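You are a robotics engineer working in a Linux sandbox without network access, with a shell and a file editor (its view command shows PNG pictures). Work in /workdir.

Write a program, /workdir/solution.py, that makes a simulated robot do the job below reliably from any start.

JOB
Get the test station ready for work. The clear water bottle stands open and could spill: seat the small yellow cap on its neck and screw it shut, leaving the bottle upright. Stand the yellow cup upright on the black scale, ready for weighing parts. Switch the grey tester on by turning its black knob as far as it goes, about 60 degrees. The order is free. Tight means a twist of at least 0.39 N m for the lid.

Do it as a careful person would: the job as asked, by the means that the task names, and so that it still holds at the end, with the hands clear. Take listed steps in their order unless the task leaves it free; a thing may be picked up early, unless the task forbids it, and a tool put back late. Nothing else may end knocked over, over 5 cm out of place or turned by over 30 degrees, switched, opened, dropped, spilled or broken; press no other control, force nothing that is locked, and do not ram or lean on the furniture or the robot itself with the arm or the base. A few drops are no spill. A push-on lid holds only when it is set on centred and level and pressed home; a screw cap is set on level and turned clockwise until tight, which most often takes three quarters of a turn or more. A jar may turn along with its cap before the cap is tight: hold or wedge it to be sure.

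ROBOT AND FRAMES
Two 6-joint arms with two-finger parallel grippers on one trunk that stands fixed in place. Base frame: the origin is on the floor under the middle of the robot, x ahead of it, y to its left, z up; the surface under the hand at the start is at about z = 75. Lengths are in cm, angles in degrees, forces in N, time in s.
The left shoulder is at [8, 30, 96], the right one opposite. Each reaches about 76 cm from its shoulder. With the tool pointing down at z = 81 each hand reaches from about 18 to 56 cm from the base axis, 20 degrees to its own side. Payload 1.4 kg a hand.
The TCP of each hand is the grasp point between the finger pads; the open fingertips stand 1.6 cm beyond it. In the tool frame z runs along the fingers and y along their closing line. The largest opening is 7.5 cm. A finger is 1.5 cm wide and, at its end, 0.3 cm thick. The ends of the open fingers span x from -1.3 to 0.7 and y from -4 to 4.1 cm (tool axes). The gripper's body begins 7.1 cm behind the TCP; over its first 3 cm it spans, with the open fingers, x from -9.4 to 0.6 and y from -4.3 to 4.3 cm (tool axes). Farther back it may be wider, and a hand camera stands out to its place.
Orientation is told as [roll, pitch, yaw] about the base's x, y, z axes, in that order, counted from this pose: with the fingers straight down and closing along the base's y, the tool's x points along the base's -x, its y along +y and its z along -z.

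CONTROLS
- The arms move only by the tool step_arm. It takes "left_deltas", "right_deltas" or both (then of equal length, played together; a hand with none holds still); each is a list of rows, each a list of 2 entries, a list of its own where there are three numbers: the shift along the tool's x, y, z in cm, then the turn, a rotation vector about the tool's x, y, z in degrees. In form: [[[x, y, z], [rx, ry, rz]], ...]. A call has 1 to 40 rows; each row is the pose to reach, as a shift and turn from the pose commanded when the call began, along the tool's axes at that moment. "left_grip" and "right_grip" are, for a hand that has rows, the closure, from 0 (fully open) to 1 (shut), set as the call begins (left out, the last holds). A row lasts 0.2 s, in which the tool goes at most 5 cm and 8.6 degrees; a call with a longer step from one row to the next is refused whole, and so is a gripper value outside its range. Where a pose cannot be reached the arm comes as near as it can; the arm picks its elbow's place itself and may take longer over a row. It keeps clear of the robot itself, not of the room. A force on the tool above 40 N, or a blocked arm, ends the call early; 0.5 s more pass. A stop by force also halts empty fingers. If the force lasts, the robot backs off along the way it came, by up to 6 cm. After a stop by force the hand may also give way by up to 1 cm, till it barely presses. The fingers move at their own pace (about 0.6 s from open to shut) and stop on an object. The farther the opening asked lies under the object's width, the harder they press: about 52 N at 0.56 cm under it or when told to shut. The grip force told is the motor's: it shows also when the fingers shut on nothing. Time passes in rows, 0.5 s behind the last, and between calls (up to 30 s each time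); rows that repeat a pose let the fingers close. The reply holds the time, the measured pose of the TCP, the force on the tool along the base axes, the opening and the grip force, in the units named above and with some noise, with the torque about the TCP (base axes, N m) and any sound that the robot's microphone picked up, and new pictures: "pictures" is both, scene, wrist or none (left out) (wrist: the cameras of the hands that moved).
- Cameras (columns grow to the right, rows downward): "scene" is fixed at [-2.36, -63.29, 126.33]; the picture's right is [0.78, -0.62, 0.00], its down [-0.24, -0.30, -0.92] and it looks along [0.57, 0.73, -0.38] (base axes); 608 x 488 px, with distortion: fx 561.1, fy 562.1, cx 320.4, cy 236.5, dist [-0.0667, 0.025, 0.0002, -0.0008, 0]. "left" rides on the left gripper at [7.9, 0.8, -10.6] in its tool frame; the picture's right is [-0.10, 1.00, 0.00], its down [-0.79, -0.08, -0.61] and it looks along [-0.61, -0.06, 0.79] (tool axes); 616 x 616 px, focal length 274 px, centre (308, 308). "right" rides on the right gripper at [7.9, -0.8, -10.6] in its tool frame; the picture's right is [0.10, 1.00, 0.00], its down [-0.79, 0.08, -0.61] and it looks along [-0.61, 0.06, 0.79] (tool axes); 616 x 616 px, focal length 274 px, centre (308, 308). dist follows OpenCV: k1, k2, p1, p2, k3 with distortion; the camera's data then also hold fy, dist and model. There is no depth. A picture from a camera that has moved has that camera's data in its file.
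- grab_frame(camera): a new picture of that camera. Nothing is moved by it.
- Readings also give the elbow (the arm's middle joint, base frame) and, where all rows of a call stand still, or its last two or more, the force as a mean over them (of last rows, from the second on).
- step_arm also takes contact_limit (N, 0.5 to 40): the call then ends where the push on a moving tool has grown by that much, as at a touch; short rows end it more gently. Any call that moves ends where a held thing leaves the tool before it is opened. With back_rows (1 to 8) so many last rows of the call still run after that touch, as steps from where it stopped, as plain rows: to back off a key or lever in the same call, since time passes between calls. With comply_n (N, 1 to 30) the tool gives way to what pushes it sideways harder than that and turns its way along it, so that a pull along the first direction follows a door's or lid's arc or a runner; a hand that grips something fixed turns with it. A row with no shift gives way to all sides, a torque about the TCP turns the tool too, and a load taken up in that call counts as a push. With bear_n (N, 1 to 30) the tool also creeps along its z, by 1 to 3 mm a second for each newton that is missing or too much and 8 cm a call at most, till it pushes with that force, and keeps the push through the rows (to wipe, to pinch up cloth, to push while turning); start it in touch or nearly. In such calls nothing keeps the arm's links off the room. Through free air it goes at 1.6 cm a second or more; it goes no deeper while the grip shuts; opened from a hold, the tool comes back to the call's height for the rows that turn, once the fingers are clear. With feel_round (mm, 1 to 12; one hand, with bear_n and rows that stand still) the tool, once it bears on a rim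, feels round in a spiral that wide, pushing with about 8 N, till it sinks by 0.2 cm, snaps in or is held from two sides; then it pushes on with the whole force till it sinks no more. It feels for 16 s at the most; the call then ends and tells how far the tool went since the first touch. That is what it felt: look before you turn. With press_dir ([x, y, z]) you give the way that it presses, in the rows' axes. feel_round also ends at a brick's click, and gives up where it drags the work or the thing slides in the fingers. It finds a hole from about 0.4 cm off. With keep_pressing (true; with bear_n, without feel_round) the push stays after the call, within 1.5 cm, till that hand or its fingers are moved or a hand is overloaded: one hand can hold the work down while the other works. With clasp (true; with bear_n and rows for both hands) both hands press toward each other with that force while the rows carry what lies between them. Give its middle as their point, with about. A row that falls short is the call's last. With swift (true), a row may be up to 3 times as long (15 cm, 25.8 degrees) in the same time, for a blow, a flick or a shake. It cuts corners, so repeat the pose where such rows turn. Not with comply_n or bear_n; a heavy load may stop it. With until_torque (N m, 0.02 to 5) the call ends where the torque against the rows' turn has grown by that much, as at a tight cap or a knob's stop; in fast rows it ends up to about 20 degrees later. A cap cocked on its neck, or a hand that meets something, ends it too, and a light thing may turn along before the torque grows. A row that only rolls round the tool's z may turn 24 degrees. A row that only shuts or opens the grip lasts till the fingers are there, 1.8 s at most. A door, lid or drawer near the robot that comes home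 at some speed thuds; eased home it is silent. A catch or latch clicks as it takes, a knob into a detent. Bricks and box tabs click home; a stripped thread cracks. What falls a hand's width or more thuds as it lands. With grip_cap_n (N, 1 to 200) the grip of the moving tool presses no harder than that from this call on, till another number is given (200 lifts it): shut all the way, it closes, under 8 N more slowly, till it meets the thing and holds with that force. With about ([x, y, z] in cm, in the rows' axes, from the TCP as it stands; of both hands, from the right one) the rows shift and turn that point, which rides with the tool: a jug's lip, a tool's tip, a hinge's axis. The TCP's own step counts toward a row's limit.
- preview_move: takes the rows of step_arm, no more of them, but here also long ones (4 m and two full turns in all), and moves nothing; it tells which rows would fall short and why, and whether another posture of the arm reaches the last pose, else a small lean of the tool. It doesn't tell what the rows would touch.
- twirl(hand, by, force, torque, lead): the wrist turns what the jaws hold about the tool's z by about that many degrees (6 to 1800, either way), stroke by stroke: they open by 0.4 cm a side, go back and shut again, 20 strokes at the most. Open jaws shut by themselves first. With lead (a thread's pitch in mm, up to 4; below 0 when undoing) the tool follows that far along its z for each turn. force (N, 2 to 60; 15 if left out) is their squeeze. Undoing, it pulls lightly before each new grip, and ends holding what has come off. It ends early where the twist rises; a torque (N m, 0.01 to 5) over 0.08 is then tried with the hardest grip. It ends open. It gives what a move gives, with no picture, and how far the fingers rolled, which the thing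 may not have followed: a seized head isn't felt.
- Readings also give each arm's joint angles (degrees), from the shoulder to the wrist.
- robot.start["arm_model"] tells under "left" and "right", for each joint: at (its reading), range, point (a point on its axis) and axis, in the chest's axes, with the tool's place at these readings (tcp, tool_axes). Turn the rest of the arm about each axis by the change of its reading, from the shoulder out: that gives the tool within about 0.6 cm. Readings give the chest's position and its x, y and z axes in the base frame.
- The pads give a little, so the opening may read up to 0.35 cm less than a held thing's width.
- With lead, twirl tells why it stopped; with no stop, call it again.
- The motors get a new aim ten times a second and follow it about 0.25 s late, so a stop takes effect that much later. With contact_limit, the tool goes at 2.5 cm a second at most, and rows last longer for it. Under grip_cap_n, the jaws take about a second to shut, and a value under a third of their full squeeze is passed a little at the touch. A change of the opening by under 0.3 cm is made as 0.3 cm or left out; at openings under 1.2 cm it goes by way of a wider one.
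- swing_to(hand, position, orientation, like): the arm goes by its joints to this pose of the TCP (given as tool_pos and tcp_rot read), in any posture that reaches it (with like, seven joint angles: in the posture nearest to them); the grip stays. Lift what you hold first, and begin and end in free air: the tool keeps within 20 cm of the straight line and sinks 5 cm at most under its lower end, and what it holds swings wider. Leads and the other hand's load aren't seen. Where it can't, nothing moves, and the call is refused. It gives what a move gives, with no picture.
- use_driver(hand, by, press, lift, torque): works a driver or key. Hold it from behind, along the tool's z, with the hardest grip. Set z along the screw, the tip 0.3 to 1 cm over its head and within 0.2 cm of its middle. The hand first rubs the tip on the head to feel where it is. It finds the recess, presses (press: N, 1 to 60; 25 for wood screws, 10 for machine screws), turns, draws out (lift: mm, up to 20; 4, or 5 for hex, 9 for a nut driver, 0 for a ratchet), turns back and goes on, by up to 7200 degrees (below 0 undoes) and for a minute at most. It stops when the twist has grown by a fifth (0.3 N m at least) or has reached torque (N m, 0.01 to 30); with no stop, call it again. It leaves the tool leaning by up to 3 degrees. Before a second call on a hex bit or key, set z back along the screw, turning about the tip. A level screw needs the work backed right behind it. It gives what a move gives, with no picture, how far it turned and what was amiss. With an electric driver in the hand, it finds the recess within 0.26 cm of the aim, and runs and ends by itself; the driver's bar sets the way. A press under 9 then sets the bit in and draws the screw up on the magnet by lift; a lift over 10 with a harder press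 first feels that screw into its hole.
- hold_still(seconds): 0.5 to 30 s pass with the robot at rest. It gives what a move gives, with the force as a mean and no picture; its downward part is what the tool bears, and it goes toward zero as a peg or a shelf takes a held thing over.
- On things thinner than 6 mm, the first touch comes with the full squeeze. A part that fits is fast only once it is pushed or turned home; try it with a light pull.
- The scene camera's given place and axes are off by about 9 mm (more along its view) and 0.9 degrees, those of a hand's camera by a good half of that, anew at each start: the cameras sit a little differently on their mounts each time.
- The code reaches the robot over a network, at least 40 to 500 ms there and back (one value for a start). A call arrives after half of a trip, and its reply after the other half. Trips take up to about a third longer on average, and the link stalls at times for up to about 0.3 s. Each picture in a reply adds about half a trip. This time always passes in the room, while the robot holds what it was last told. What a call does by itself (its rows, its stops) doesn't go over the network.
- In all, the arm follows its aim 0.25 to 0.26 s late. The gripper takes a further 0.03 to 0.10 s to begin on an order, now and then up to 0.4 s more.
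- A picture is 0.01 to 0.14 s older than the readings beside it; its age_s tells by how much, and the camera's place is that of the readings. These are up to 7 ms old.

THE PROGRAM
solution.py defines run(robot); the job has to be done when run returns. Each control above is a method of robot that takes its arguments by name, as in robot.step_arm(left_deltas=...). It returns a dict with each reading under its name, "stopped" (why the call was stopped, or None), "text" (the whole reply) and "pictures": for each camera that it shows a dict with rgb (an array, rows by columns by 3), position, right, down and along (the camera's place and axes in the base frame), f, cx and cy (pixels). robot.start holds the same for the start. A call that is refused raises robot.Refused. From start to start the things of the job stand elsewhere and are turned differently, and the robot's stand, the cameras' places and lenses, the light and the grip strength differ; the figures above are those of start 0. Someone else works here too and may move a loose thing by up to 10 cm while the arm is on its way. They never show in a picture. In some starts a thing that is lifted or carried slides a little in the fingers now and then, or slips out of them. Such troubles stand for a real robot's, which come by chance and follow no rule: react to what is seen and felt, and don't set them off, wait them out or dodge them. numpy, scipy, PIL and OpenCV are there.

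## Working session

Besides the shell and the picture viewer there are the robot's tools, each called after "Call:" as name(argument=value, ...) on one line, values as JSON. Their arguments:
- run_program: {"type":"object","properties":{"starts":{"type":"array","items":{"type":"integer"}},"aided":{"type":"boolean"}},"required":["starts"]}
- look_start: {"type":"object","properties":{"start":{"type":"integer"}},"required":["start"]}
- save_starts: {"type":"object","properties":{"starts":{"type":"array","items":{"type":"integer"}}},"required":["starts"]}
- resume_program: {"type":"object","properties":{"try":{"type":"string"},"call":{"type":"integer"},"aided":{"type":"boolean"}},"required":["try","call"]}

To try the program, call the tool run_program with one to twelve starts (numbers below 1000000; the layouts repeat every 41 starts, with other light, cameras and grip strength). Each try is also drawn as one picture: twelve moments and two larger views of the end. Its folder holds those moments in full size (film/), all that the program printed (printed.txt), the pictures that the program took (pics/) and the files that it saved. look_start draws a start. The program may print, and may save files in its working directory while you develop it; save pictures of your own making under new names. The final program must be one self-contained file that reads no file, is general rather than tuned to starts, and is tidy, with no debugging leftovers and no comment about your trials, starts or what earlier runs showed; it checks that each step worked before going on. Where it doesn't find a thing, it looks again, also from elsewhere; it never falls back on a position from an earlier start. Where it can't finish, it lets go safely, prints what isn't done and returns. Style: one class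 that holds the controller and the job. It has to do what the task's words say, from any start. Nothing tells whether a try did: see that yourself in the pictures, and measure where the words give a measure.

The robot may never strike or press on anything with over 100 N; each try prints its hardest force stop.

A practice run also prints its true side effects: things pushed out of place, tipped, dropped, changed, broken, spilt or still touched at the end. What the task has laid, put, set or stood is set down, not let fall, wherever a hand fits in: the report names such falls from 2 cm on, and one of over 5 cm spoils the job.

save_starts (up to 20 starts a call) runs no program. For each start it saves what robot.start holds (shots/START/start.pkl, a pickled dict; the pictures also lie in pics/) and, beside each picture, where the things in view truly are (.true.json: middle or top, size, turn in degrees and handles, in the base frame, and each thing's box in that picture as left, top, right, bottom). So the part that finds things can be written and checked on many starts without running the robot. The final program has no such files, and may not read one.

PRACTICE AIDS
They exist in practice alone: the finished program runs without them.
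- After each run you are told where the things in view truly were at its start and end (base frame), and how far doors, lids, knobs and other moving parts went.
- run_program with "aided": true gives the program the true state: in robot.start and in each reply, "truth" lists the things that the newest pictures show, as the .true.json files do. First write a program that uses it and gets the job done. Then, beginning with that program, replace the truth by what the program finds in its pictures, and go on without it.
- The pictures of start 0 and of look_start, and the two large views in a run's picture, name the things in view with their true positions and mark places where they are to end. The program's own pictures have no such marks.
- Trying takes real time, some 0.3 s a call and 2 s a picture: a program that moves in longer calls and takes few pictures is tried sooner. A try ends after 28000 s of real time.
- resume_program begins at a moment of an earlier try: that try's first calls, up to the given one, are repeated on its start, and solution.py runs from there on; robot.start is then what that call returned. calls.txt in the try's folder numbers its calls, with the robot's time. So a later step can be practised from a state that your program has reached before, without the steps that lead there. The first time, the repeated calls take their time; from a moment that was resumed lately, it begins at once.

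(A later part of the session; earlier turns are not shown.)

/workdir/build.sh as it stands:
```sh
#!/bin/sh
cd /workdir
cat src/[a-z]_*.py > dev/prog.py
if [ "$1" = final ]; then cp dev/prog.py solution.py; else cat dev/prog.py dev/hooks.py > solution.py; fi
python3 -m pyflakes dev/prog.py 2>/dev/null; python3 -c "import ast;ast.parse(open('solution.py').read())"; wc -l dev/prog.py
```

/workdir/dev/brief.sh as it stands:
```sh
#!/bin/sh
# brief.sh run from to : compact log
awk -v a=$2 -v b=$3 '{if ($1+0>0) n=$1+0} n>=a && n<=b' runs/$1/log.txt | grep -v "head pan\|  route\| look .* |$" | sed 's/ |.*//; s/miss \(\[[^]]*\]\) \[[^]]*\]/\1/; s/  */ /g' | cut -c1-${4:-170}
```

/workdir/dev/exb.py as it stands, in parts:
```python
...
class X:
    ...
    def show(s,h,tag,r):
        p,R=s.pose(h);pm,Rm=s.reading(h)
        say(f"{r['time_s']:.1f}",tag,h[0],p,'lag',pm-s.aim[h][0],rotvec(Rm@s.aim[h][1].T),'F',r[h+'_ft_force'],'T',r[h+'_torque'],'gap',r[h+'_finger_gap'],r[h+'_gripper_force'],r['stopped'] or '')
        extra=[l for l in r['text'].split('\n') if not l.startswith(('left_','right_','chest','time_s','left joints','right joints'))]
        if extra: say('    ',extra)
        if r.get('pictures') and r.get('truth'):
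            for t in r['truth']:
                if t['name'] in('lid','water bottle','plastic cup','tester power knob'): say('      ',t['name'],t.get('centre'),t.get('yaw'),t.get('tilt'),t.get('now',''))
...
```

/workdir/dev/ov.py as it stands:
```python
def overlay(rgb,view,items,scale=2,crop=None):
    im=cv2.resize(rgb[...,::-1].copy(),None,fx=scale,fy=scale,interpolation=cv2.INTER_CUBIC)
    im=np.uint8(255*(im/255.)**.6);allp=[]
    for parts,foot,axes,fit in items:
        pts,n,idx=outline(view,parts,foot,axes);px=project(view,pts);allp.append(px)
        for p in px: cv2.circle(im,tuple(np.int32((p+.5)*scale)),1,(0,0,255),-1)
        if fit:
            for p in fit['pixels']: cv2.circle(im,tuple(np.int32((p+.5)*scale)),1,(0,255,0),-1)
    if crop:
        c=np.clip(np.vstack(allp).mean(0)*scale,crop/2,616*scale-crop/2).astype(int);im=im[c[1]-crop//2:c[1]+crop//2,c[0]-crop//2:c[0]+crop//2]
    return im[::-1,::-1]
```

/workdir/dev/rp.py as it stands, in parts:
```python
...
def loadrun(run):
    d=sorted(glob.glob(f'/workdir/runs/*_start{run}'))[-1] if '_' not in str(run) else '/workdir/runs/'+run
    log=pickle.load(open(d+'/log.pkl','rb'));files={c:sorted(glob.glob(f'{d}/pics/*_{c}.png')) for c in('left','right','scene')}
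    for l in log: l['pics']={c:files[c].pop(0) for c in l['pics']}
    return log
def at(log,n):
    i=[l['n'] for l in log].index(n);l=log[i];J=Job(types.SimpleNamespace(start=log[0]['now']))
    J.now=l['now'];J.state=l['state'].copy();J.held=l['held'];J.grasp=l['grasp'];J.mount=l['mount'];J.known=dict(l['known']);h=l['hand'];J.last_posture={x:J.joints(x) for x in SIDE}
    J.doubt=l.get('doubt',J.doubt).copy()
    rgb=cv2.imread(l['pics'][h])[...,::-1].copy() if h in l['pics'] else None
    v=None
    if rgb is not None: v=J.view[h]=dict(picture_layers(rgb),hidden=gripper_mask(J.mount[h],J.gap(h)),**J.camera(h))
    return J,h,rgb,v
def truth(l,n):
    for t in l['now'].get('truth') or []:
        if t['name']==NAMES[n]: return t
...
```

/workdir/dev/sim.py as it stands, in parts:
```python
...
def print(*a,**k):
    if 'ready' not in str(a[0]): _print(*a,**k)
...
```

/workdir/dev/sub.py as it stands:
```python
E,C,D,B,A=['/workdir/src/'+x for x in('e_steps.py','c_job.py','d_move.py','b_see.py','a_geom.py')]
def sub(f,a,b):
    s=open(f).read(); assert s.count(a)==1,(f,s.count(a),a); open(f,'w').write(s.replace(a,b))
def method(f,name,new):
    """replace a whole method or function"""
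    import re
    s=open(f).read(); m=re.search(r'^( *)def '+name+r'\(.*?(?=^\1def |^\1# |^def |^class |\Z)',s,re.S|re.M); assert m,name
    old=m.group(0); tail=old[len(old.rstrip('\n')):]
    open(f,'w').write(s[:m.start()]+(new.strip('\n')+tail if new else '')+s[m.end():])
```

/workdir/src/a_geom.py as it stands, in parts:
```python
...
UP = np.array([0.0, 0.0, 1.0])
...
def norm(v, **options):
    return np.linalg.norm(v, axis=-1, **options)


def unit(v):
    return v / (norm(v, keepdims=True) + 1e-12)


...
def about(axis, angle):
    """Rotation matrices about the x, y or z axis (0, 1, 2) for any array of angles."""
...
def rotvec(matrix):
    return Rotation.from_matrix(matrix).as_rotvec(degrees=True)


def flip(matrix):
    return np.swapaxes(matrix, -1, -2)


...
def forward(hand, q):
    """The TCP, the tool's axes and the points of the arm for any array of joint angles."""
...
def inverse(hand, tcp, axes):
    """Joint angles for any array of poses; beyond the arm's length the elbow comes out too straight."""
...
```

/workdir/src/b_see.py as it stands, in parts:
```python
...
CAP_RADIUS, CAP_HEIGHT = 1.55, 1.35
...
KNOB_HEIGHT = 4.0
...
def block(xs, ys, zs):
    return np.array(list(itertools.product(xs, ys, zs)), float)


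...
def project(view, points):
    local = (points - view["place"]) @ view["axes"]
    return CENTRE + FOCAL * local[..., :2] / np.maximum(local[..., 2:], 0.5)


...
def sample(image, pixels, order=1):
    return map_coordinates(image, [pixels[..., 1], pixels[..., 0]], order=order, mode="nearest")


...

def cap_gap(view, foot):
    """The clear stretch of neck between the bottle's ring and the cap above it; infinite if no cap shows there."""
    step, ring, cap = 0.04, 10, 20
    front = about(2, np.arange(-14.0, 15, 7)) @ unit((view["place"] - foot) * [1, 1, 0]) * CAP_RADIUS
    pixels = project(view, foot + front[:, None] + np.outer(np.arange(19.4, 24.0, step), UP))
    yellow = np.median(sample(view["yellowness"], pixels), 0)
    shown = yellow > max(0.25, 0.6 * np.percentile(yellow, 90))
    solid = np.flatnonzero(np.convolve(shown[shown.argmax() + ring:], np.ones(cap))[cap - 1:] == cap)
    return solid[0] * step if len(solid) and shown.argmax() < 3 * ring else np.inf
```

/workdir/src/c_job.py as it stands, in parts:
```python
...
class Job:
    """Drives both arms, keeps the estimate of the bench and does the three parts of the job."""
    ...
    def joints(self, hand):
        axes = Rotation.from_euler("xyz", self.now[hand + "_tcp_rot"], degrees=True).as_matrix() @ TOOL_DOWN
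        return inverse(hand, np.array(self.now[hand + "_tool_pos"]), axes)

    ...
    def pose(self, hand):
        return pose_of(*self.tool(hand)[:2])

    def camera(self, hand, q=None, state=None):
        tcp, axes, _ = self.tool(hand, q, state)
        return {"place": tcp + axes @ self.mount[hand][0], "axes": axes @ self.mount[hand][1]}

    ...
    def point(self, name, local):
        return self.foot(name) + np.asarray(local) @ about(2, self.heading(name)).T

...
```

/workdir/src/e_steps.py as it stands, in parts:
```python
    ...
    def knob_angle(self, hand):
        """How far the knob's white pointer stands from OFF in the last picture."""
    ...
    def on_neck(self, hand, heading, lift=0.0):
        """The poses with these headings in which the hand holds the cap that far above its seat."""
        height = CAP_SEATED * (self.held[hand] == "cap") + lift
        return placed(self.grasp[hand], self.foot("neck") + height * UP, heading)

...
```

```bash
cd /workdir; dev/brief.sh 027_start234 260 400 190 | grep -v "miss" | head -120;  dev/brief.sh 027_start234 300 400 190 | grep "Tz 0.[3-9]"
```

```text
260 561s go l [24.3 15.5 95.8 -36.8 41.6 -0.8] [0.29 0.73 -0.42] F [1 0 1] Tz 0.01 -0.1 gap 4.51 
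261 562s grip l 2.5 -> 3.01 31.5
262 566s go l [24.6 15. 95.9 -102.5 44.3 -3.4] [0.04 -0.15 0.05] F [-2 -6 0] Tz 0.52 -0.3 gap 2.83 
262 turn_cap 0.0s False 
263 567s grip l 4.5 -> 4.55 0.7
264 570s go l [24.5 15.6 96.1 -34.7 42.4 1. ] [0.49 0.89 -0.11] F [2 0 3] Tz -0.09 -0.06 gap 4.55 
265 571s go l [24.5 15.6 95.9 -34.2 41.7 1.3] [0.49 0.86 -0.35] F [-2 3 -4] Tz -0.06 -0.12 gap 4.55 
266 572s go l [24.3 15.3 96. -36.8 41.7 -0.7] [0.28 0.53 -0.15] F [1 1 -1] Tz -0.04 -0.08 gap 4.55 
267 574s go l [24.5 15.3 96.2 -36.7 42.3 -0.7] [0.46 0.59 0.04] F [1 1 -2] Tz -0.04 -0.09 gap 4.55 
268 575s go l [24.5 15.3 96.4 -36.8 42.5 -0.9] [0.46 0.55 0.14] F [0 1 -1] Tz -0.03 -0.06 gap 4.55 
269 576s grip l 2.5 -> 2.97 30.9
 TEXT 270 ['stopped in row 15 (left hand): the held thing left the tool; the commanded pose is now the measured one']
!! drive the left arm was stopped: stopped in row 15 (left hand): the held thing left the tool; the commanded pose is now the measured one
== let_go left
271 582s grip l 4.5 -> 4.51 0.0
272 585s go l [24.2 14.4 100.4 -103.3 45.9 -2.8] [-0.01 0.05 -0.07] F [-2 0 -4] Tz -0.02 -0.06 gap 4.51 
== let_go right
273 586s grip r 7.5 -> 7.49 0.0
274 589s go r [27.1 7.5 86.7 104.3 85. 3.9] [-0.16 0.37 -0.07] F [0 2 0] Tz -0.04 -0.05 gap 7.49 
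== close_bottle
 plan the bottle is not within reach 4.0 
 left 42 109.3 -35.1 -100.1
275 594s go r [25. -7.4 98.2 64.7 51.4 -5.7] [-0.21 0.61 0.4 ] F [0 0 -2] Tz -0.02 -0.01 gap 7.49 
276 599s go r [28.6 -37.6 104.5 -20.6 23.5 -3.5] [-1.41 0.4 0.46] F [-2 2 -3] Tz 0.04 -0.01 gap 7.49 
277 602s go l [22.4 13.5 105.9 -85.1 41.5 -0.2] [-0.03 -0. -0.03] F [0 1 -4] Tz -0.06 0.03 gap 4.51 
278 606s go l [24. 14.8 105.2 -34.8 41.8 0.6] [-0.02 0.07 -0.15] F [0 1 0] Tz -0.03 0.03 gap 4.51 
279 607s go l [24.1 14.8 101.3 -35. 42.2 0. ] [0. 0.09 -0.03] F [-1 -2 4] Tz 0.04 0.04 gap 4.51 
280 look l neck[0.08 0.34]
 true cap [24.5, 14.0, 96.0] -6.0 0 
== take right bottle [0. 0. 11. 0. 85. 0.] 109.26350591454806
281 609s grip r 7.5 -> 7.49 0.0
282 618s go r [28.6 3.3 89. 106.5 84.8 1.8] [0.02 0.31 0.05] F [-1 -2 2] Tz -0.05 0.01 gap 7.49 
283 look r bottle[0.07 0.33]
 true cap [24.5, 14.0, 96.0] -6.0 0 
284 look l neck[0.07 0.34]
 true cap [24.5, 14.0, 96.0] -6.0 0 
285 623s go r [27.8 6.6 86.7 106.2 84.5 2.1] [0.4 0.25 0.05] F [-2 -2 2] Tz 0.02 -0.01 gap 7.49 
286 624s go r [27.9 6.7 86.8 105.7 84.5 2.5] [0.5 0.33 0.09] F [2 0 1] Tz 0.01 0.02 gap 7.49 
287 626s go r [27.4 6.3 86.4 106.1 84.6 3.6] [-0.01 0.01 -0.26] F [1 0 2] Tz -0.06 0.0 gap 7.49 
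288 627s go r [27.6 6.4 86.5 105.6 84.5 2.6] [0.26 0.07 -0.16] F [0 0 -1] Tz -0.01 0.0 gap 7.49 
289 look r bottle[0.08 0.3 ]
 true cap [24.5, 14.0, 96.0] -6.0 0 
290 look l neck[0.08 0.3 ]
 true cap [24.5, 14.0, 96.0] -6.0 0 
291 633s go r [25. 14.6 85.9 107.8 84.6 1.7] [0.42 0.3 -0.01] F [-1 -4 2] Tz 0.08 0.01 gap 7.49 
292 635s go r [24.8 14.4 85.7 108.8 84.7 2. ] [0.18 0.08 -0.21] F [-1 0 1] Tz 0.04 0.06 gap 7.49 
293 636s go r [24.8 14.4 85.8 109.1 84.9 1.6] [0.16 0.09 -0.12] F [0 -1 1] Tz -0.05 0.02 gap 7.49 
294 638s go r [24.8 14.4 85.9 109.4 85.4 0.5] [0.21 0.11 0.06] F [0 0 1] Tz -0.05 0.01 gap 7.49 
295 639s grip r 0.0 -> 5.98 38.3
296 640s grip l 4.5 -> 4.51 0.0
297 642s go l [24.1 14.7 101.2 -34.9 41.8 0.4] [0.02 0.02 -0.25] F [0 2 -4] Tz -0.08 -0.02 gap 4.51 
298 look l neck[0.1 0.48]
 true cap [24.3, 14.6, 96.1] -19.0 2 
 true bottle [24.2, 14.3, 85.7] 78.0 2 
299 644s go l [23.8 15.2 100.3 -34.6 41.7 0.5] [0.02 0.04 0.02] F [0 -2 1] Tz 0.03 -0.05 gap 4.51 
300 look l neck[0.17 0.45]
 true cap [24.3, 14.6, 96.1] -19.0 2 
 true bottle [24.2, 14.3, 85.7] 78.0 2 
301 648s go l [23.9 15.2 96.3 -34.9 42.2 0.6] [0.09 0.11 0.08] F [-1 -2 2] Tz 0.05 -0.02 gap 4.51 
302 650s go l [23.8 15.2 96.2 -35.3 42.1 0.1] [0.01 0.02 -0.05] F [2 -2 2] Tz -0.02 -0.02 gap 4.51 
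== tighten left 42 -35.122260704965925 -100.12226070496592
303 650s grip l 4.5 -> 4.51 0.0
304 654s go l [23.8 15.2 96.2 -35. 41.9 -0. ] [-0. 0.05 -0.08] F [-1 0 -2] Tz -0.05 0.02 gap 4.51 
305 655s go l [23.9 15.1 96.3 -35.2 42.1 -0.1] [0.05 0.01 0.02] F [0 1 -2] Tz -0.05 -0.04 gap 4.51 
306 656s grip l 2.5 -> 3.08 41.6
307 661s go l [24.8 15.9 96.3 -98.6 40.7 -0.5] [0.5 0.36 0.4 ] F [-2 2 4] Tz 0.33 -0.36 gap 2.94 
307 turn_cap 0.0s False 
308 662s grip l 4.5 -> 4.51 0.0
309 665s go l [23.9 15.3 96.3 -34.7 42.4 0.9] [0.05 0.14 0.03] F [4 0 4] Tz -0.11 -0.06 gap 4.51 
310 666s go l [23.8 15.1 96. -35.2 41.5 0.1] [-0.06 0.01 -0.28] F [0 2 -2] Tz -0.04 -0.03 gap 4.51 
311 668s grip l 2.5 -> 3.04 31.3
 TEXT 312 ['stopped in row 13 (left hand): the held thing left the tool; the commanded pose is now the measured one']
!! drive the left arm was stopped: stopped in row 13 (left hand): the held thing left the tool; the commanded pose is now the measured one
== let_go left
313 672s grip l 4.5 -> 4.48 0.0
314 675s go l [24.6 16.4 100. -82.4 39.4 0.8] [0.04 -0.03 0.09] F [-2 -1 -3] Tz 0.02 -0.05 gap 4.48 
== let_go right
315 676s grip r 7.5 -> 7.49 0.0
316 679s go r [27.3 6.5 87.2 110.7 86.2 1.4] [-0.26 0.16 0.47] F [-1 0 -1] Tz -0.04 0.03 gap 7.49 
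== close_bottle
 plan the bottle is not within reach 4.1 
 left 42 109.7 -34.7 -99.7
317 684s go r [26.9 -10. 98.1 76.7 55.8 4.4] [-0.09 0.47 0.54] F [0 2 -3] Tz -0.03 0.01 gap 7.49 
318 690s go r [29.3 -37.5 104.5 -19.3 23.1 -2.9] [-0.74 0.45 0.54] F [-2 0 -4] Tz 0.02 0.0 gap 7.49 
319 692s go l [24.6 16.5 103.9 -82.6 39.5 0.9] [-0.04 0.03 -0.18] F [-3 -2 -3] Tz 0.06 0.06 gap 4.48 
320 695s go l [23.7 15.1 105.6 -35.5 43.2 -0.5] [-0.12 -0.06 0.29] F [1 2 -3] Tz -0.1 0.01 gap 4.48 
321 697s go l [23.6 15.1 101.5 -35.4 42.9 -0.7] [-0.21 -0.01 0.14] F [1 -1 2] Tz 0.03 0.06 gap 4.48 
322 look l neck[0.26 0.45]
 true cap [24.1, 14.3, 96.0] -30.0 0 
== take right bottle [0. 0. 11. 0. 85. 0.] 109.67577020390962
323 699s grip r 7.5 -> 7.49 0.0
324 707s go r [28.4 3.9 89.2 108.2 85.3 2.2] [0.04 0.42 0.25] F [-2 -2 2] Tz -0.04 -0.01 gap 7.49 
325 look r bottle[0.23 0.43]
 true cap [24.1, 14.3, 96.0] -30.0 0 
326 look l neck[0.22 0.44]
 true cap [24.1, 14.3, 96.0] -30.0 0 
327 712s go r [27.5 7.1 87.1 107.6 85.1 1.8] [0.31 0.33 0.49] F [-2 -4 4] Tz 0.09 0.01 gap 7.49 
328 714s go r [27.3 6.9 86.8 107.5 84.7 3.4] [0.08 0.11 0.08] F [1 1 0] Tz 0.0 -0.03 gap 7.49 
329 715s go r [27.2 6.9 86.8 107.5 84.8 3.6] [0.02 0.11 0.08] F [2 -1 2] Tz 0.03 0.0 gap 7.49 
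330 716s go r [27.1 6.8 86.5 107.5 84.5 3.6] [-0.08 0.01 -0.2 ] F [0 -2 1] Tz 0.0 -0.03 gap 7.49 
331 look r bottle[0.21 0.42]
 true cap [24.1, 14.3, 96.0] -30.0 0 
332 look l neck[0.21 0.43]
 true cap [24.1, 14.3, 96.0] -30.0 0 
333 723s go r [24.7 15. 86.1 108.2 84.7 2.3] [0.41 0.3 0.18] F [-2 -5 2] Tz 0.06 -0.02 gap 7.49 
334 724s go r [24.4 14.8 85.9 109.2 84.5 2.9] [0.07 0.08 -0.12] F [0 0 2] Tz -0.05 0.01 gap 7.49 
335 726s go r [24.3 14.7 85.9 110.2 84.7 2.6] [-0.06 -0.02 -0.06] F [-1 0 3] Tz -0.05 0.03 gap 7.49 
336 727s go r [24.3 14.8 85.9 110.2 84.8 2.2] [-0.04 0. -0.01] F [-2 0 2] Tz -0.08 -0.01 gap 7.49 
337 729s grip r 0.0 -> 5.84 37.8
338 730s grip l 4.5 -> 4.48 0.1
339 look l neck[0.27 0.46]
 true cap [24.2, 14.3, 96.0] -30.0 0 
 true bottle [24.2, 14.3, 85.7] 66.0 0 
340 733s go l [23.9 15. 100.3 -34.9 42.1 -0.1] [-0.02 -0.08 0.02] F [1 1 2] Tz -0.07 -0.01 gap 4.48 
341 look l neck[0.31 0.42]
 true cap [24.2, 14.3, 96.0] -30.0 0 
 true bottle [24.2, 14.3, 85.7] 66.0 0 
342 736s go l [24. 15. 96.4 -34.7 42.5 -0.2] [0.07 -0.06 0.18] F [1 -3 3] Tz 0.05 -0.05 gap 4.48 
343 738s go l [23.9 15.1 96.2 -34.7 42.2 -0. ] [-0.02 0.01 -0.07] F [0 -1 0] Tz 0.02 -0.05 gap 4.48 
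== tighten left 42 -34.69983199242254 -99.69983199242253
307 661s go l [24.8 15.9 96.3 -98.6 40.7 -0.5] [0.5 0.36 0.4 ] F [-2 2 4] Tz 0.33 -0.36 gap 2.94 
348 748s go l [25. 15.6 96.3 -98.2 41.7 -2. ] [0.5 0.06 0.41] F [-4 -1 0] Tz 0.85 -0.73 gap 3.08 
349 749s go l [24.9 15.5 96.3 -99.7 42.1 -1.7] [0.39 0.03 0.36] F [-5 -2 0] Tz 0.81 -0.66 gap 3.08 
```

```bash
cd /workdir; grep -h "out of reach" runs/*/log.txt runs/*/printed.txt runs/*/calls.txt 2>/dev/null | cut -c1-330 | sort | uniq -c | sort -rn | head -30; grep -l "out of reach" runs/*/log.txt;  python3 - <<'E'
exec(open('dev/rp.py').read())
log=loadrun('027_start234')
am=log[0]['now']['arm_model']
print(am['left']['range'],am['left']['at'])
E
ls runs/027_start234; tail -5 runs/027_start234/calls.txt | cut -c1-200
```

```text
      1   TEXT 78 ["right hand out of reach, approached as far as the arm can: row 5 (row 5: the arm would meet the robot's body; short by 0.4 cm and 0.0 degrees)"]
      1   TEXT 195 ["left hand out of reach, approached as far as the arm can: row 1 (row 1: the arm can't take that pose from this posture; short by 0.0 cm and 3.0 degrees)"]
      1   TEXT 151 ["left hand out of reach, approached as far as the arm can: row 1 (row 1: the arm can't take that pose from this posture; short by 0.0 cm and 3.0 degrees)"]
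      1      ['left hand out of reach, approached as far as the arm can: row 4 (row 4: the arm is stretched; short by 0.5 cm and 3.0 degrees)', 'stops so far: 1, the hardest at 40 N']
runs/021_start233/log.txt
runs/023_start233/log.txt
runs/027_start234/log.txt
[[-148.0, 173.0], [-88.0, 118.0], [0.0, 0.0], [2.0, 175.0], [-88.0, 88.0], [2.0, 178.0], [-118.0, 118.0]] [-0.28, 26.54, 0.0, 92.91, 60.76, 89.57, -0.34]
calls.txt
film
film.png
log.pkl
log.txt
pics
printed.txt
solution.py
356 760.6 s step_arm
357 763.0 s step_arm
358 769.4 s step_arm
359 773.7 s step_arm
360 780.0 s step_arm
```

```bash
cd /workdir; dev/brief.sh 021_start233 76 84 200; echo;  grep -n -B3 -A8 "out of reach" runs/023_start233/log.txt | cut -c1-200; grep -rn -B3 -A6 "arm is stretched" runs/*/log.txt runs/*/printed.txt | cut -c1-220
```

```text
76 200s go r [55.9 -13.6 97.1 6.5 42.4 55.8] [-0.03 0.1 -0.26] F [1 0 -2] Tz -0.03 0.04 gap 7.48 
77 205s go r [31. -11.9 100.8 -5.2 83.9 -1.5] [0.04 -0.08 -0.21] F [0 0 3] Tz 0.04 0.06 gap 7.48 
 TEXT 78 ["right hand out of reach, approached as far as the arm can: row 5 (row 5: the arm would meet the robot's body; short by 0.4 cm and 0.0 degrees)"]
78 207s go r [31.3 -4.8 93.9 -3.5 84.6 0.2] [-0.07 -4.88 5.01] F [-2 -2 2] Tz -0.04 0.02 gap 7.48 
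79 look r cap[1.08 0.16] bottle[0.29 -0.04] cup[0.8 -0.54]
80 213s go r [35.6 -4.9 91.3 -3.7 84.5 -0.1] [-0.28 -4.89 4.87] F [-3 -2 2] Tz -0.04 0.06 gap 7.48 
81 215s go r [34.2 -5.4 91.5 11.2 71.2 5.5] [-0.02 -4.34 5.04] F [-1 -1 1] Tz -0.02 0.03 gap 7.48 
82 217s go r [33.6 -6.2 94.4 34.6 62. 26.2] [0.05 -4.14 5.41] F [-2 -2 -1] Tz 0.0 0.04 gap 7.48 
83 219s go r [30.8 -9.4 96.2 16.1 68.3 10.5] [-0.32 -4.85 4.42] F [2 2 2] Tz 0.03 0.03 gap 7.48 
84 look r tester[0.36 0.09] scale[0.25 0.03] bottle[-0.28 -0.17] cup[0.56 -0.11]

232-149 353s go l [46.2  0.8 86.9 -42.1 73.7  0.4] miss [-0.33 0.25 -0.93] [0. -2.3 -0.4] F [-1 0 -5] Tz -0.02 -0.02 gap 5.96 
233-150 356s go l [46.7  0.3 86.9 -42.5 76.7  0.6] miss [0.09 -0.29 0.64] [-0.6 0.7 -0.3] F [-5 3 3] Tz 0.03 -0.05 gap 5.96 
234-== let_go left
235:  TEXT 151 ["left hand out of reach, approached as far as the arm can: row 1 (row 1: the arm can't take that pose from this posture; short by 0.0 cm and 3.0 degrees)"]
236-151 358s grip l 7.5 -> 7.46 0.1
237-152 360s go l [43.9  3.7 89. -42.6 78.5  1.1] miss [1.31 -0.33 1.64] [0.1 1.8 0.6] F [2 -1 -3] Tz 0.08 -0.05 gap 7.46 
238-EVENT cap moved [45.5 2.6 96.1] -> [44.9 1.7 96. ] tilt 0 calls 145 153
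239-153  look l tester[0.32 0.06] bottle[-0.67 1.77] | tester:0.8:8 tester:0.8:16 bottle:0.0:33 bottle:0.0:37 bottle:0.0:19 bottle:0.0:19
240-!! put_down the bottle has been moved
241-== recover
242-== switch_on
243-153  planned 0.1s ('right', -1, array([30., 60., 80.])) 
runs/006_start10/printed.txt-9-12.7 jgo left [67.47 16.51 81.19] err [ 3.47 -1.49 -0.81] [ 46.47  17.58 -34.69] F [3.9, -1.5, -0.3] T [0.05, 0.09, 0.11] gap 7.49 0.2 stopped in row 10 (left hand): the force on the tool p
runs/006_start10/printed.txt-10-     ['stops so far: 1, the hardest at 40 N', 'stopped in row 10 (left hand): the force on the tool passed its limit at 40 N (the readings are from after the stop); the commanded pose is n
runs/006_start10/printed.txt-11-14.5 jgo left [66.74 16.18 79.67] err [ 11.74 -11.82 -20.33] [ 0.71 -4.06  8.36] F [-8.7, 2.3, 0.0] T [-0.23, -0.21, 0.24] gap 7.49 0.1 None
runs/006_start10/printed.txt:12:     ['left hand out of reach, approached as far as the arm can: row 4 (row 4: the arm is stretched; short by 0.5 cm and 3.0 degrees)', 'stops so far: 1, the hardest at 40 N']
```

```bash
cd /workdir; python3 - <<'E'
exec(open('dev/rp.py').read())
def T(h,q):
    p,a,_=forward(h,q);M=np.eye(4);M[:3,:3]=a;M[:3,3]=p;return M
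for run,h,n0,ns in (('027_start234','left',195,(196,197,198,209,210,223,225)),('023_start233','left',151,(152,))):
  log=loadrun(run);L={l['n']:l for l in log}
  Jn=lambda n: Job(types.SimpleNamespace(start=L[n]['now'])).joints(h)
  print('old aim',L[n0-1]['aim'][h],'meas before',Jn(n0-1),'meas after',Jn(n0),'aim',L[n0]['aim'][h])
  for n in ns:
    D=T(h,Jn(n))@np.linalg.inv(T(h,L[n]['aim'][h]))
    C=D@T(h,L[n0]['aim'][h]); print(n,inverse(h,C[:3,3],C[:3,:3]), rotvec(D[:3,:3]))
E
```

```text
old aim [-18.25 -11.55 123.54  64.06 -43.18  81.39] meas before [-18.93 -11.79 124.32  63.06 -45.93  79.23] meas after [-18.93 -11.76 124.37  62.84 -46.25  78.74] aim [-18.93 -11.76 124.37  62.84 -46.25  78.74]
196 [-16.62 -10.   123.08  65.41 -45.96  83.14] [ 0.4  -0.25 -0.72]
197 [-16.14 -10.11 124.1   64.99 -46.26  83.66] [ 0.15 -0.07 -0.6 ]
198 [-16.25 -10.16 124.17  64.8  -45.77  82.69] [ 0.75  0.31 -0.03]
209 [-16.54  -9.92 123.76  65.06 -46.06  83.11] [ 0.42  0.19 -0.62]
210 [-16.3  -10.5  123.19  65.51 -46.13  83.38] [ 0.1  -0.66 -0.57]
223 [-16.3  -10.09 123.98  64.61 -46.12  83.18] [ 0.24 -0.24 -0.43]
225 [-16.44 -10.15 122.99  65.72 -45.95  83.33] [ 0.39 -0.32 -0.67]
old aim [-32.7   34.16 129.88 -61.39  -8.82   4.07] meas before [-32.81  33.42 130.61 -58.81  -9.77   3.23] meas after [-32.84  33.4  130.68 -58.85  -9.94   3.17] aim [-32.84  33.4  130.68 -58.85  -9.94   3.17]
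152 [-32.37  33.86 127.78 -55.45 -10.18   2.89] [0.27 1.03 0.32]
```

```bash
cd /workdir; cat > dev/gap.py <<'E'
exec(open('/workdir/dev/rp.py').read())
import re
def cases(runs):
    for run in runs:
        log=loadrun(run);ns=[int(m) for m in re.findall(r'^(\d+) +neck_gap',open(f'/workdir/runs/{run}/log.txt').read(),re.M)]
        for n in ns:
            J,h,rgb,v=at(log,n);l=[x for x in log if x['n']==n][0];c,b=truth(l,'cap'),truth(l,'bottle')
            yield run,n,J,h,rgb,v,(c['centre'][2]-96.0 if c else np.nan)
if __name__=='__main__':
    for run,n,J,h,rgb,v,t in cases(sys.argv[1:]):
        foot=J.foot('neck')
        front = about(2, np.arange(-14.0, 15, 7)) @ unit((v["place"] - foot) * [1, 1, 0]) * CAP_RADIUS
        px = project(v, foot + front[:, None] + np.outer(np.arange(18.6, 23.0, .08), UP))
        y=np.median(sample(v["yellowness"], px), 0)
        ex=J.pose(h)[2]-J.on_neck(h,0.0)[2]
        print(run[:3],run[-3:],n,f'{t:.1f} gap {cap_gap(v,foot):.2f} ex {ex:.2f}',''.join(str(int(np.clip(a*8,0,9))) for a in y))
E
python3 dev/gap.py 026_start205 027_start205 027_start231 027_start234 027_start235
```

```text
026 205 113 1.1 gap 1.20 ex 1.09 0000000000000000000136665200000000100001455655555555543
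026 205 115 0.9 gap 0.96 ex 0.90 0000000000000000000035665200000000000355555555555544321
026 205 117 0.3 gap 0.48 ex 0.29 0000000000000000000146664200001344555555555443200000000
026 205 119 0.3 gap 0.44 ex 0.21 0000000000000000001456653100024555555555555543000000000
026 205 142 0.0 gap 0.24 ex 0.06 0000000011000000000025666420255555555555555531000000000
027 205 113 0.4 gap 0.48 ex 0.12 0000000000000000356653100002555655555555554421100000000
027 205 115 0.4 gap 0.48 ex 0.14 0000000000000000145654200000355555555555544421000000000
027 205 145 0.0 gap 0.24 ex -0.08 0000000000000000002455542014555555554444443100000000000
027 231 125 1.0 gap 1.32 ex 0.65 0000000000000246664100000011000100245555555555554322100
027 231 127 1.0 gap 1.32 ex 0.69 1000000000000135665310001001000111135555555555555432100
027 231 129 1.0 gap 1.24 ex 0.64 0000000000000135665300000001000001355555555555554421100
027 231 131 0.3 gap 0.52 ex 0.05 0011111000000002566641000013555555555555543210000000000
027 231 133 0.3 gap 0.44 ex -0.20 0000000000001356653100124555555555555542110000000000000
027 231 158 0.0 gap 0.20 ex -0.05 0000000000000145664212455555555555544310000000000000000
027 234 123 0.3 gap 0.52 ex 0.10 0000000000000001456653100002455555555555554421111111100
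027 234 125 0.2 gap 0.40 ex 0.09 0000000000000000014666531001355555555555554443222221000
027 234 351 0.0 gap 0.24 ex 0.04 0000000000000000014566521244555554444444432222100000000
027 235 112 1.0 gap 1.16 ex 0.74 0000000000000001356652000000000000025556555555555543111
027 235 114 1.0 gap 1.16 ex 0.79 0000000000000000145554100000000000003556555555555543211
027 235 116 0.3 gap 0.56 ex 0.11 0000000000000001356653000001455555555555554321110000000
027 235 118 0.2 gap 0.96 ex 0.05 0012223333331000135554200013455555555555554311100000000
```

```bash
cd /workdir; python3 - <<'E'
exec(open('/workdir/dev/sub.py').read())
s=open(B).read();i=s.index('def cap_gap')
s=s[:i]+'''def cap_gap(view, foot):
    """The clear stretch of neck between the bottle's ring and the cap above it; infinite if either doesn't show."""
    step = 0.04
    front = about(2, np.arange(-14.0, 15, 7)) @ unit((view["place"] - foot) * [1, 1, 0]) * CAP_RADIUS
    pixels = project(view, foot + front[:, None] + np.outer(np.arange(19.0, 24.0, step), UP))
    yellow = np.median(sample(view["yellowness"], pixels), 0)
    ring, clear, cap = (np.convolve(yellow, np.ones(n) / n, "valid") for n in (10, 3, 28))
    rings, caps = np.triu_indices(len(cap), 12)
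    best = (ring[rings] + cap[caps] - 0.5 * clear[caps - 3] + 0.5 * yellow[caps + 1]).argmax()
    return (caps[best] - rings[best] - 10) * step if min(ring[rings[best]], cap[caps[best]]) > 0.25 else np.inf
'''
open(B,'w').write(s)
E
./build.sh; python3 dev/gap.py 026_start205 027_start205 027_start231 027_start234 027_start235 | cut -c1-40
```

```text
1393 dev/prog.py
026 205 113 1.1 gap 1.20 ex 1.09 0000000
026 205 115 0.9 gap 0.96 ex 0.90 0000000
026 205 117 0.3 gap 0.48 ex 0.29 0000000
026 205 119 0.3 gap 0.44 ex 0.21 0000000
026 205 142 0.0 gap 0.24 ex 0.06 0000000
027 205 113 0.4 gap 0.52 ex 0.12 0000000
027 205 115 0.4 gap 0.48 ex 0.14 0000000
027 205 145 0.0 gap 0.20 ex -0.08 000000
027 231 125 1.0 gap 1.32 ex 0.65 0000000
027 231 127 1.0 gap 1.32 ex 0.69 1000000
027 231 129 1.0 gap 1.20 ex 0.64 0000000
027 231 131 0.3 gap 0.52 ex 0.05 0011111
027 231 133 0.3 gap 0.44 ex -0.20 000000
027 231 158 0.0 gap 0.20 ex -0.05 000000
027 234 123 0.3 gap 0.52 ex 0.10 0000000
027 234 125 0.2 gap 0.40 ex 0.09 0000000
027 234 351 0.0 gap 0.20 ex 0.04 0000000
027 235 112 1.0 gap 1.16 ex 0.74 0000000
027 235 114 1.0 gap 1.16 ex 0.79 0000000
027 235 116 0.3 gap 0.56 ex 0.11 0000000
027 235 118 0.2 gap 0.40 ex 0.05 0012223
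```

```bash
cd /workdir; grep -h "heard\|knob_angle" runs/02[67]_*/log.txt | sed 's/ go .*gap [0-9.]*//' | cut -c1-150 | grep -v TEXT | head -50; cat > dev/kn.py <<'E'
exec(open('/workdir/dev/rp.py').read())
import re
def cases(runs):
    for run in runs:
        log=loadrun(run);ns=[int(m) for m in re.findall(r'^(\d+) +knob_angle',open(f'/workdir/runs/{run}/log.txt').read(),re.M)]
        for n in ns:
            J,h,rgb,v=at(log,n);l=[x for x in log if x['n']==n][0];nx=[x for x in log if x['n']==n+1][0]
            J.state=nx['state'].copy();v.update(J.camera(h));t=truth(l,'tester')
            yield run,n,J,h,rgb,v,t['now'] if t else None
if __name__=='__main__':
    ims=[]
    for run,n,J,h,rgb,v,t in cases(sys.argv[1:]):
        g=np.linspace(-1.6,1.6,160);P=np.stack(np.broadcast_arrays(-1.72,-g[None,:],KNOB_HEIGHT-g[:,None]),-1)
        px=project(v,J.point('tester',P));im=cv2.remap(rgb,*np.float32(px).transpose(2,0,1),cv2.INTER_CUBIC)
        im=np.uint8(255*(im/255)**0.6);a=J.knob_angle(h)
        cv2.putText(im,f'{run[-3:]}:{n} {a:.0f}/{t}',(2,12),0,0.4,(255,0,0));cv2.circle(im,(80,80),1,(0,255,0));ims.append(im)
    ims+=[0*ims[0]]*(-len(ims)%7)
    cv2.imwrite('/tmp/k.png',np.vstack([np.hstack(ims[i:i+7]) for i in range(0,len(ims),7)])[...,::-1])
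E
python3 dev/kn.py 026_start205 026_start231 026_start234 027_start205 027_start231 027_start234 027_start235
```

```text
30  knob_angle 0.0s -10.0 0.0
46  knob_angle 0.0s 55.0 60.0
27  knob_angle 0.0s -4.0 0.0
42  knob_angle 0.0s 37.0 39.2
53  knob_angle 0.0s 59.0 60.0
27  knob_angle 0.0s 2.0 0.0
38  knob_angle 0.0s 3.0 1.2
46  knob_angle 0.0s 3.0 1.1
55  knob_angle 0.0s 3.0 1.3
65  knob_angle 0.0s 3.0 1.2
67  knob_angle 0.0s 3.0 1.2
75  knob_angle 0.0s 3.0 1.2
83  knob_angle 0.0s 3.0 1.2
92  knob_angle 0.0s 3.0 1.2
101  knob_angle 0.0s 3.0 1.2
103  knob_angle 0.0s 4.0 1.2
111  knob_angle 0.0s 3.0 1.3
119  knob_angle 0.0s 3.0 1.2
128  knob_angle 0.0s 3.0 1.3
137  knob_angle 0.0s 4.0 1.3
139  knob_angle 0.0s 4.0 1.3
147  knob_angle 0.0s 3.0 1.0
155  knob_angle 0.0s 4.0 1.3
164  knob_angle 0.0s 3.0 1.2
173  knob_angle 0.0s 3.0 1.3
242  knob_angle 0.0s 3.0 1.3
250  knob_angle 0.0s 3.0 1.3
258  knob_angle 0.0s 3.0 1.3
266  knob_angle 0.0s 3.0 1.2
275  knob_angle 0.0s 3.0 1.3
277  knob_angle 0.0s 4.0 1.3
286  knob_angle 0.0s 3.0 1.3
295  knob_angle 0.0s 3.0 1.2
303  knob_angle 0.0s 3.0 1.2
312  knob_angle 0.0s 3.0 1.3
314  knob_angle 0.0s 4.0 1.3
322  knob_angle 0.0s 3.0 1.2
330  knob_angle 0.0s 3.0 1.3
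338  knob_angle 0.0s 3.0 1.2
347  knob_angle 0.0s 3.0 1.3
349  knob_angle 0.0s 4.0 1.3
357  knob_angle 0.0s 3.0 1.2
365  knob_angle 0.0s 4.0 1.3
374  knob_angle 0.0s 3.0 1.3
383  knob_angle 0.0s 3.0 1.3
27  knob_angle 0.0s -8.0 0.0
38  knob_angle 0.0s -9.0 1.1
52  knob_angle 0.0s 17.0 25.1
68  knob_angle 0.0s 59.0 60.0
30  knob_angle 0.0s -11.0 0.0
```

View /tmp/k.png

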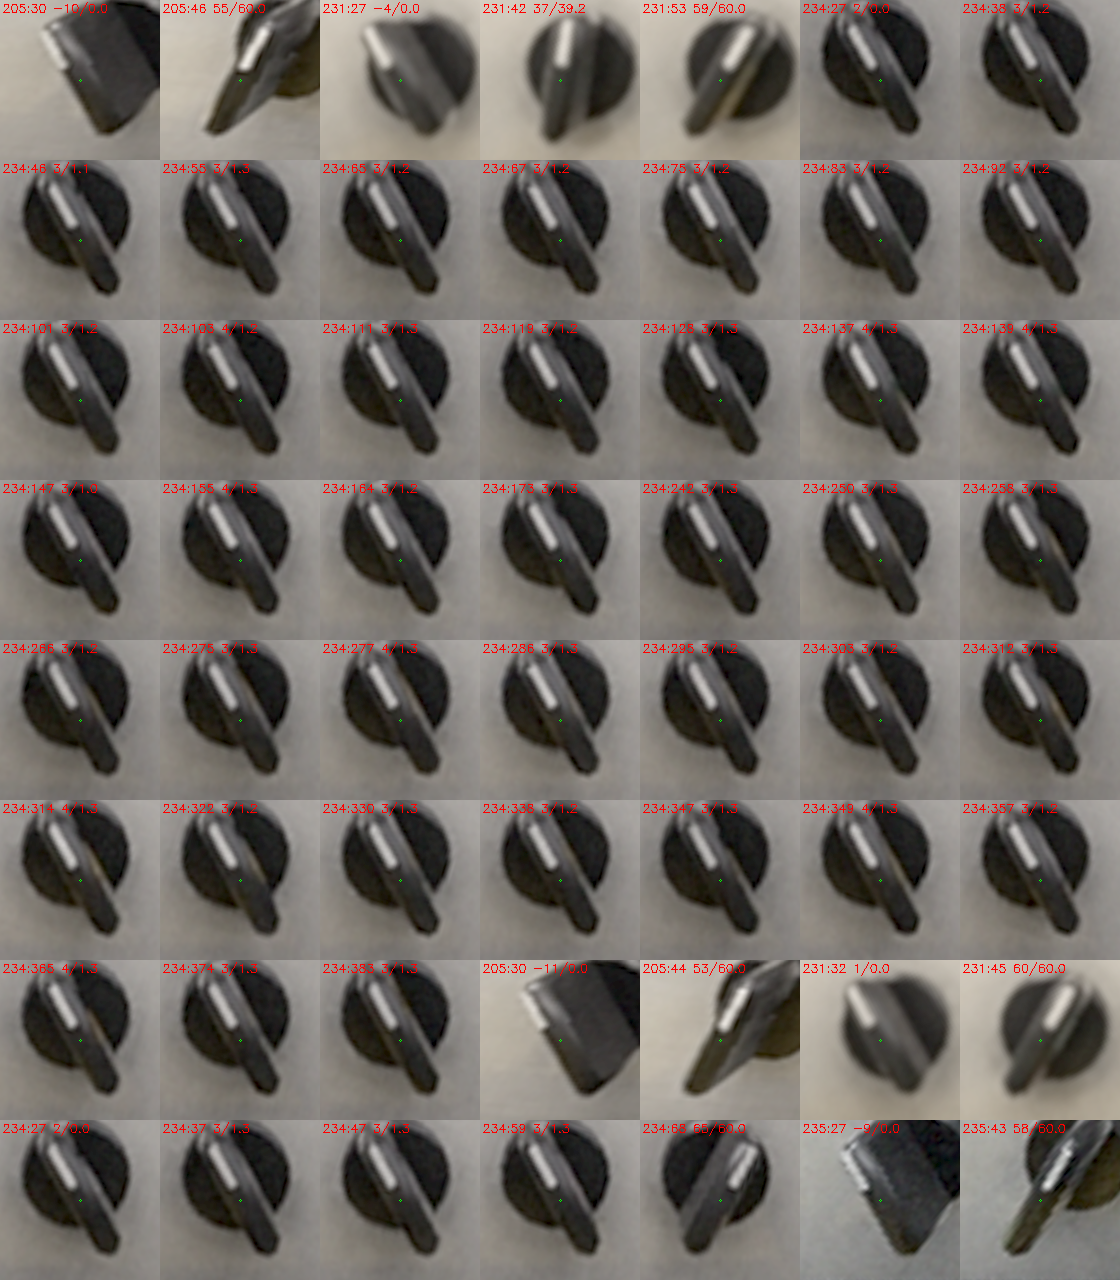

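```bash
cd /workdir; grep -h -i "heard\|sound\|click" runs/02[67]_*/log.txt | cut -c1-200 | head -5; cat > /tmp/t.py <<'E'
exec(open('/workdir/dev/kn.py').read().split("if __name__")[0])
C=[c for c in cases('026_start205 026_start231 027_start205 027_start231 027_start234 027_start235'.split())]
def f(J,h,flank,rng,pen,lo,hi,tw,mode):
    angles = np.arange(-20.0, 81.0);turns = about(0, angles - 30)
    stripe = block((-1.72,), (-flank, 0.0, flank), np.linspace(lo, hi, 6))
    tail = block((-1.72,), (-tw, 0.0, tw), np.linspace(-1.1, 0.1, 6))
    shifts = block((0.0,), *[np.linspace(-rng, rng, 9)] * 2)
    points = np.vstack([stripe, tail]) @ flip(turns) + (shifts + KNOB_HEIGHT * UP)[:, None, None]
    pixels = project(J.view[h], J.point("tester", points))
    level = sample(J.view[h]["grey"], pixels).reshape(len(shifts), len(angles), 6, 6).mean(-1)
    fl=level[..., [0, 2]].mean(-1) if mode==0 else level[..., [0, 2]].min(-1)
    score = level[..., 1] - fl / 2 - level[..., 3:].mean(-1) / 2
    score = (score * (1 - pen*norm(shifts)[:, None])).max(0)
    return angles[score.argmax()]
print([c[-1] for c in C])
res=[]
for p in itertools.product((0.18,0.26),(0.12,0.24),(0,0.3,1),(0.3,0.4),(1.05,),(0.12,0.2),(0,1)):
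    e=np.array([f(c[2],c[3],*p)-c[-1] for c in C]);res.append((np.sqrt((e**2).mean()),p,e.round()))
for r in sorted(res,key=lambda r:r[0])[:8]: print(r)
E
OMP_NUM_THREADS=1 python3 /tmp/t.py
```

```text
  TEXT 41 ['heard: click']
  TEXT 50 ['heard: click']
  TEXT 64 ['heard: click']
  TEXT 39 ['heard: click']
39 112s go r [72.9 -6.2 78.9 27.4 55.1 -85. ] miss [-0.75 -2.54 -3.01] [-3.3 -6.1 0.1] F [-2 -4 0] Tz 0.09 0.02 gap 0.0 heard: click
[0.0, 60.0, 0.0, 39.2, 60.0, 0.0, 60.0, 0.0, 60.0, 0.0, 1.3, 1.3, 1.3, 60.0, 0.0, 60.0]
(np.float64(2.9401317997668066), (0.18, 0.24, 0, 0.3, 1.05, 0.12, 1), array([-6., -4.,  1., -4., -1., -5., -3.,  1.,  0., -1., -1.,  3., -1.,  0., -4., -2.]))
(np.float64(2.978149593287752), (0.18, 0.24, 0, 0.4, 1.05, 0.12, 1), array([-5., -4., -1., -1., -4., -6., -1.,  1., -2., -1., -1., -1., -0.,  0., -6.,  0.]))
(np.float64(3.113579130197272), (0.18, 0.12, 0, 0.4, 1.05, 0.12, 1), array([-7., -4.,  1., -1., -2., -7., -3., -1., -2., -1., -0.,  1., -0.,  1., -3., -3.]))
(np.float64(3.2625718382895417), (0.18, 0.24, 0, 0.3, 1.05, 0.12, 0), array([-7., -5., -1., -2., -2., -6., -4.,  1., -1.,  0., -0.,  3., -0.,  0., -4., -3.]))
(np.float64(3.270225527391039), (0.26, 0.24, 0, 0.3, 1.05, 0.12, 1), array([-6., -5.,  0., -1., -2., -7., -4.,  1., -1.,  0., -0.,  3., -2.,  0., -4., -3.]))
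(np.float64(3.312004679948384), (0.18, 0.12, 0.3, 0.4, 1.05, 0.12, 1), array([-7., -4.,  0., -1., -2., -8., -3., -1., -2.,  0., -0.,  1.,  1.,  1., -5.,  0.]))
(np.float64(3.3884915522987513), (0.18, 0.24, 0.3, 0.3, 1.05, 0.12, 1), array([-7., -4., -1., -0., -1., -8., -5.,  0.,  0., -1., -1.,  3., -1.,  0., -4.,  0.]))
(np.float64(3.408720434415237), (0.18, 0.12, 0, 0.4, 1.05, 0.12, 0), array([-7., -5.,  0., -2., -3., -8., -4.,  1., -1., -1.,  1.,  1., -0.,  1., -3., -2.]))
```

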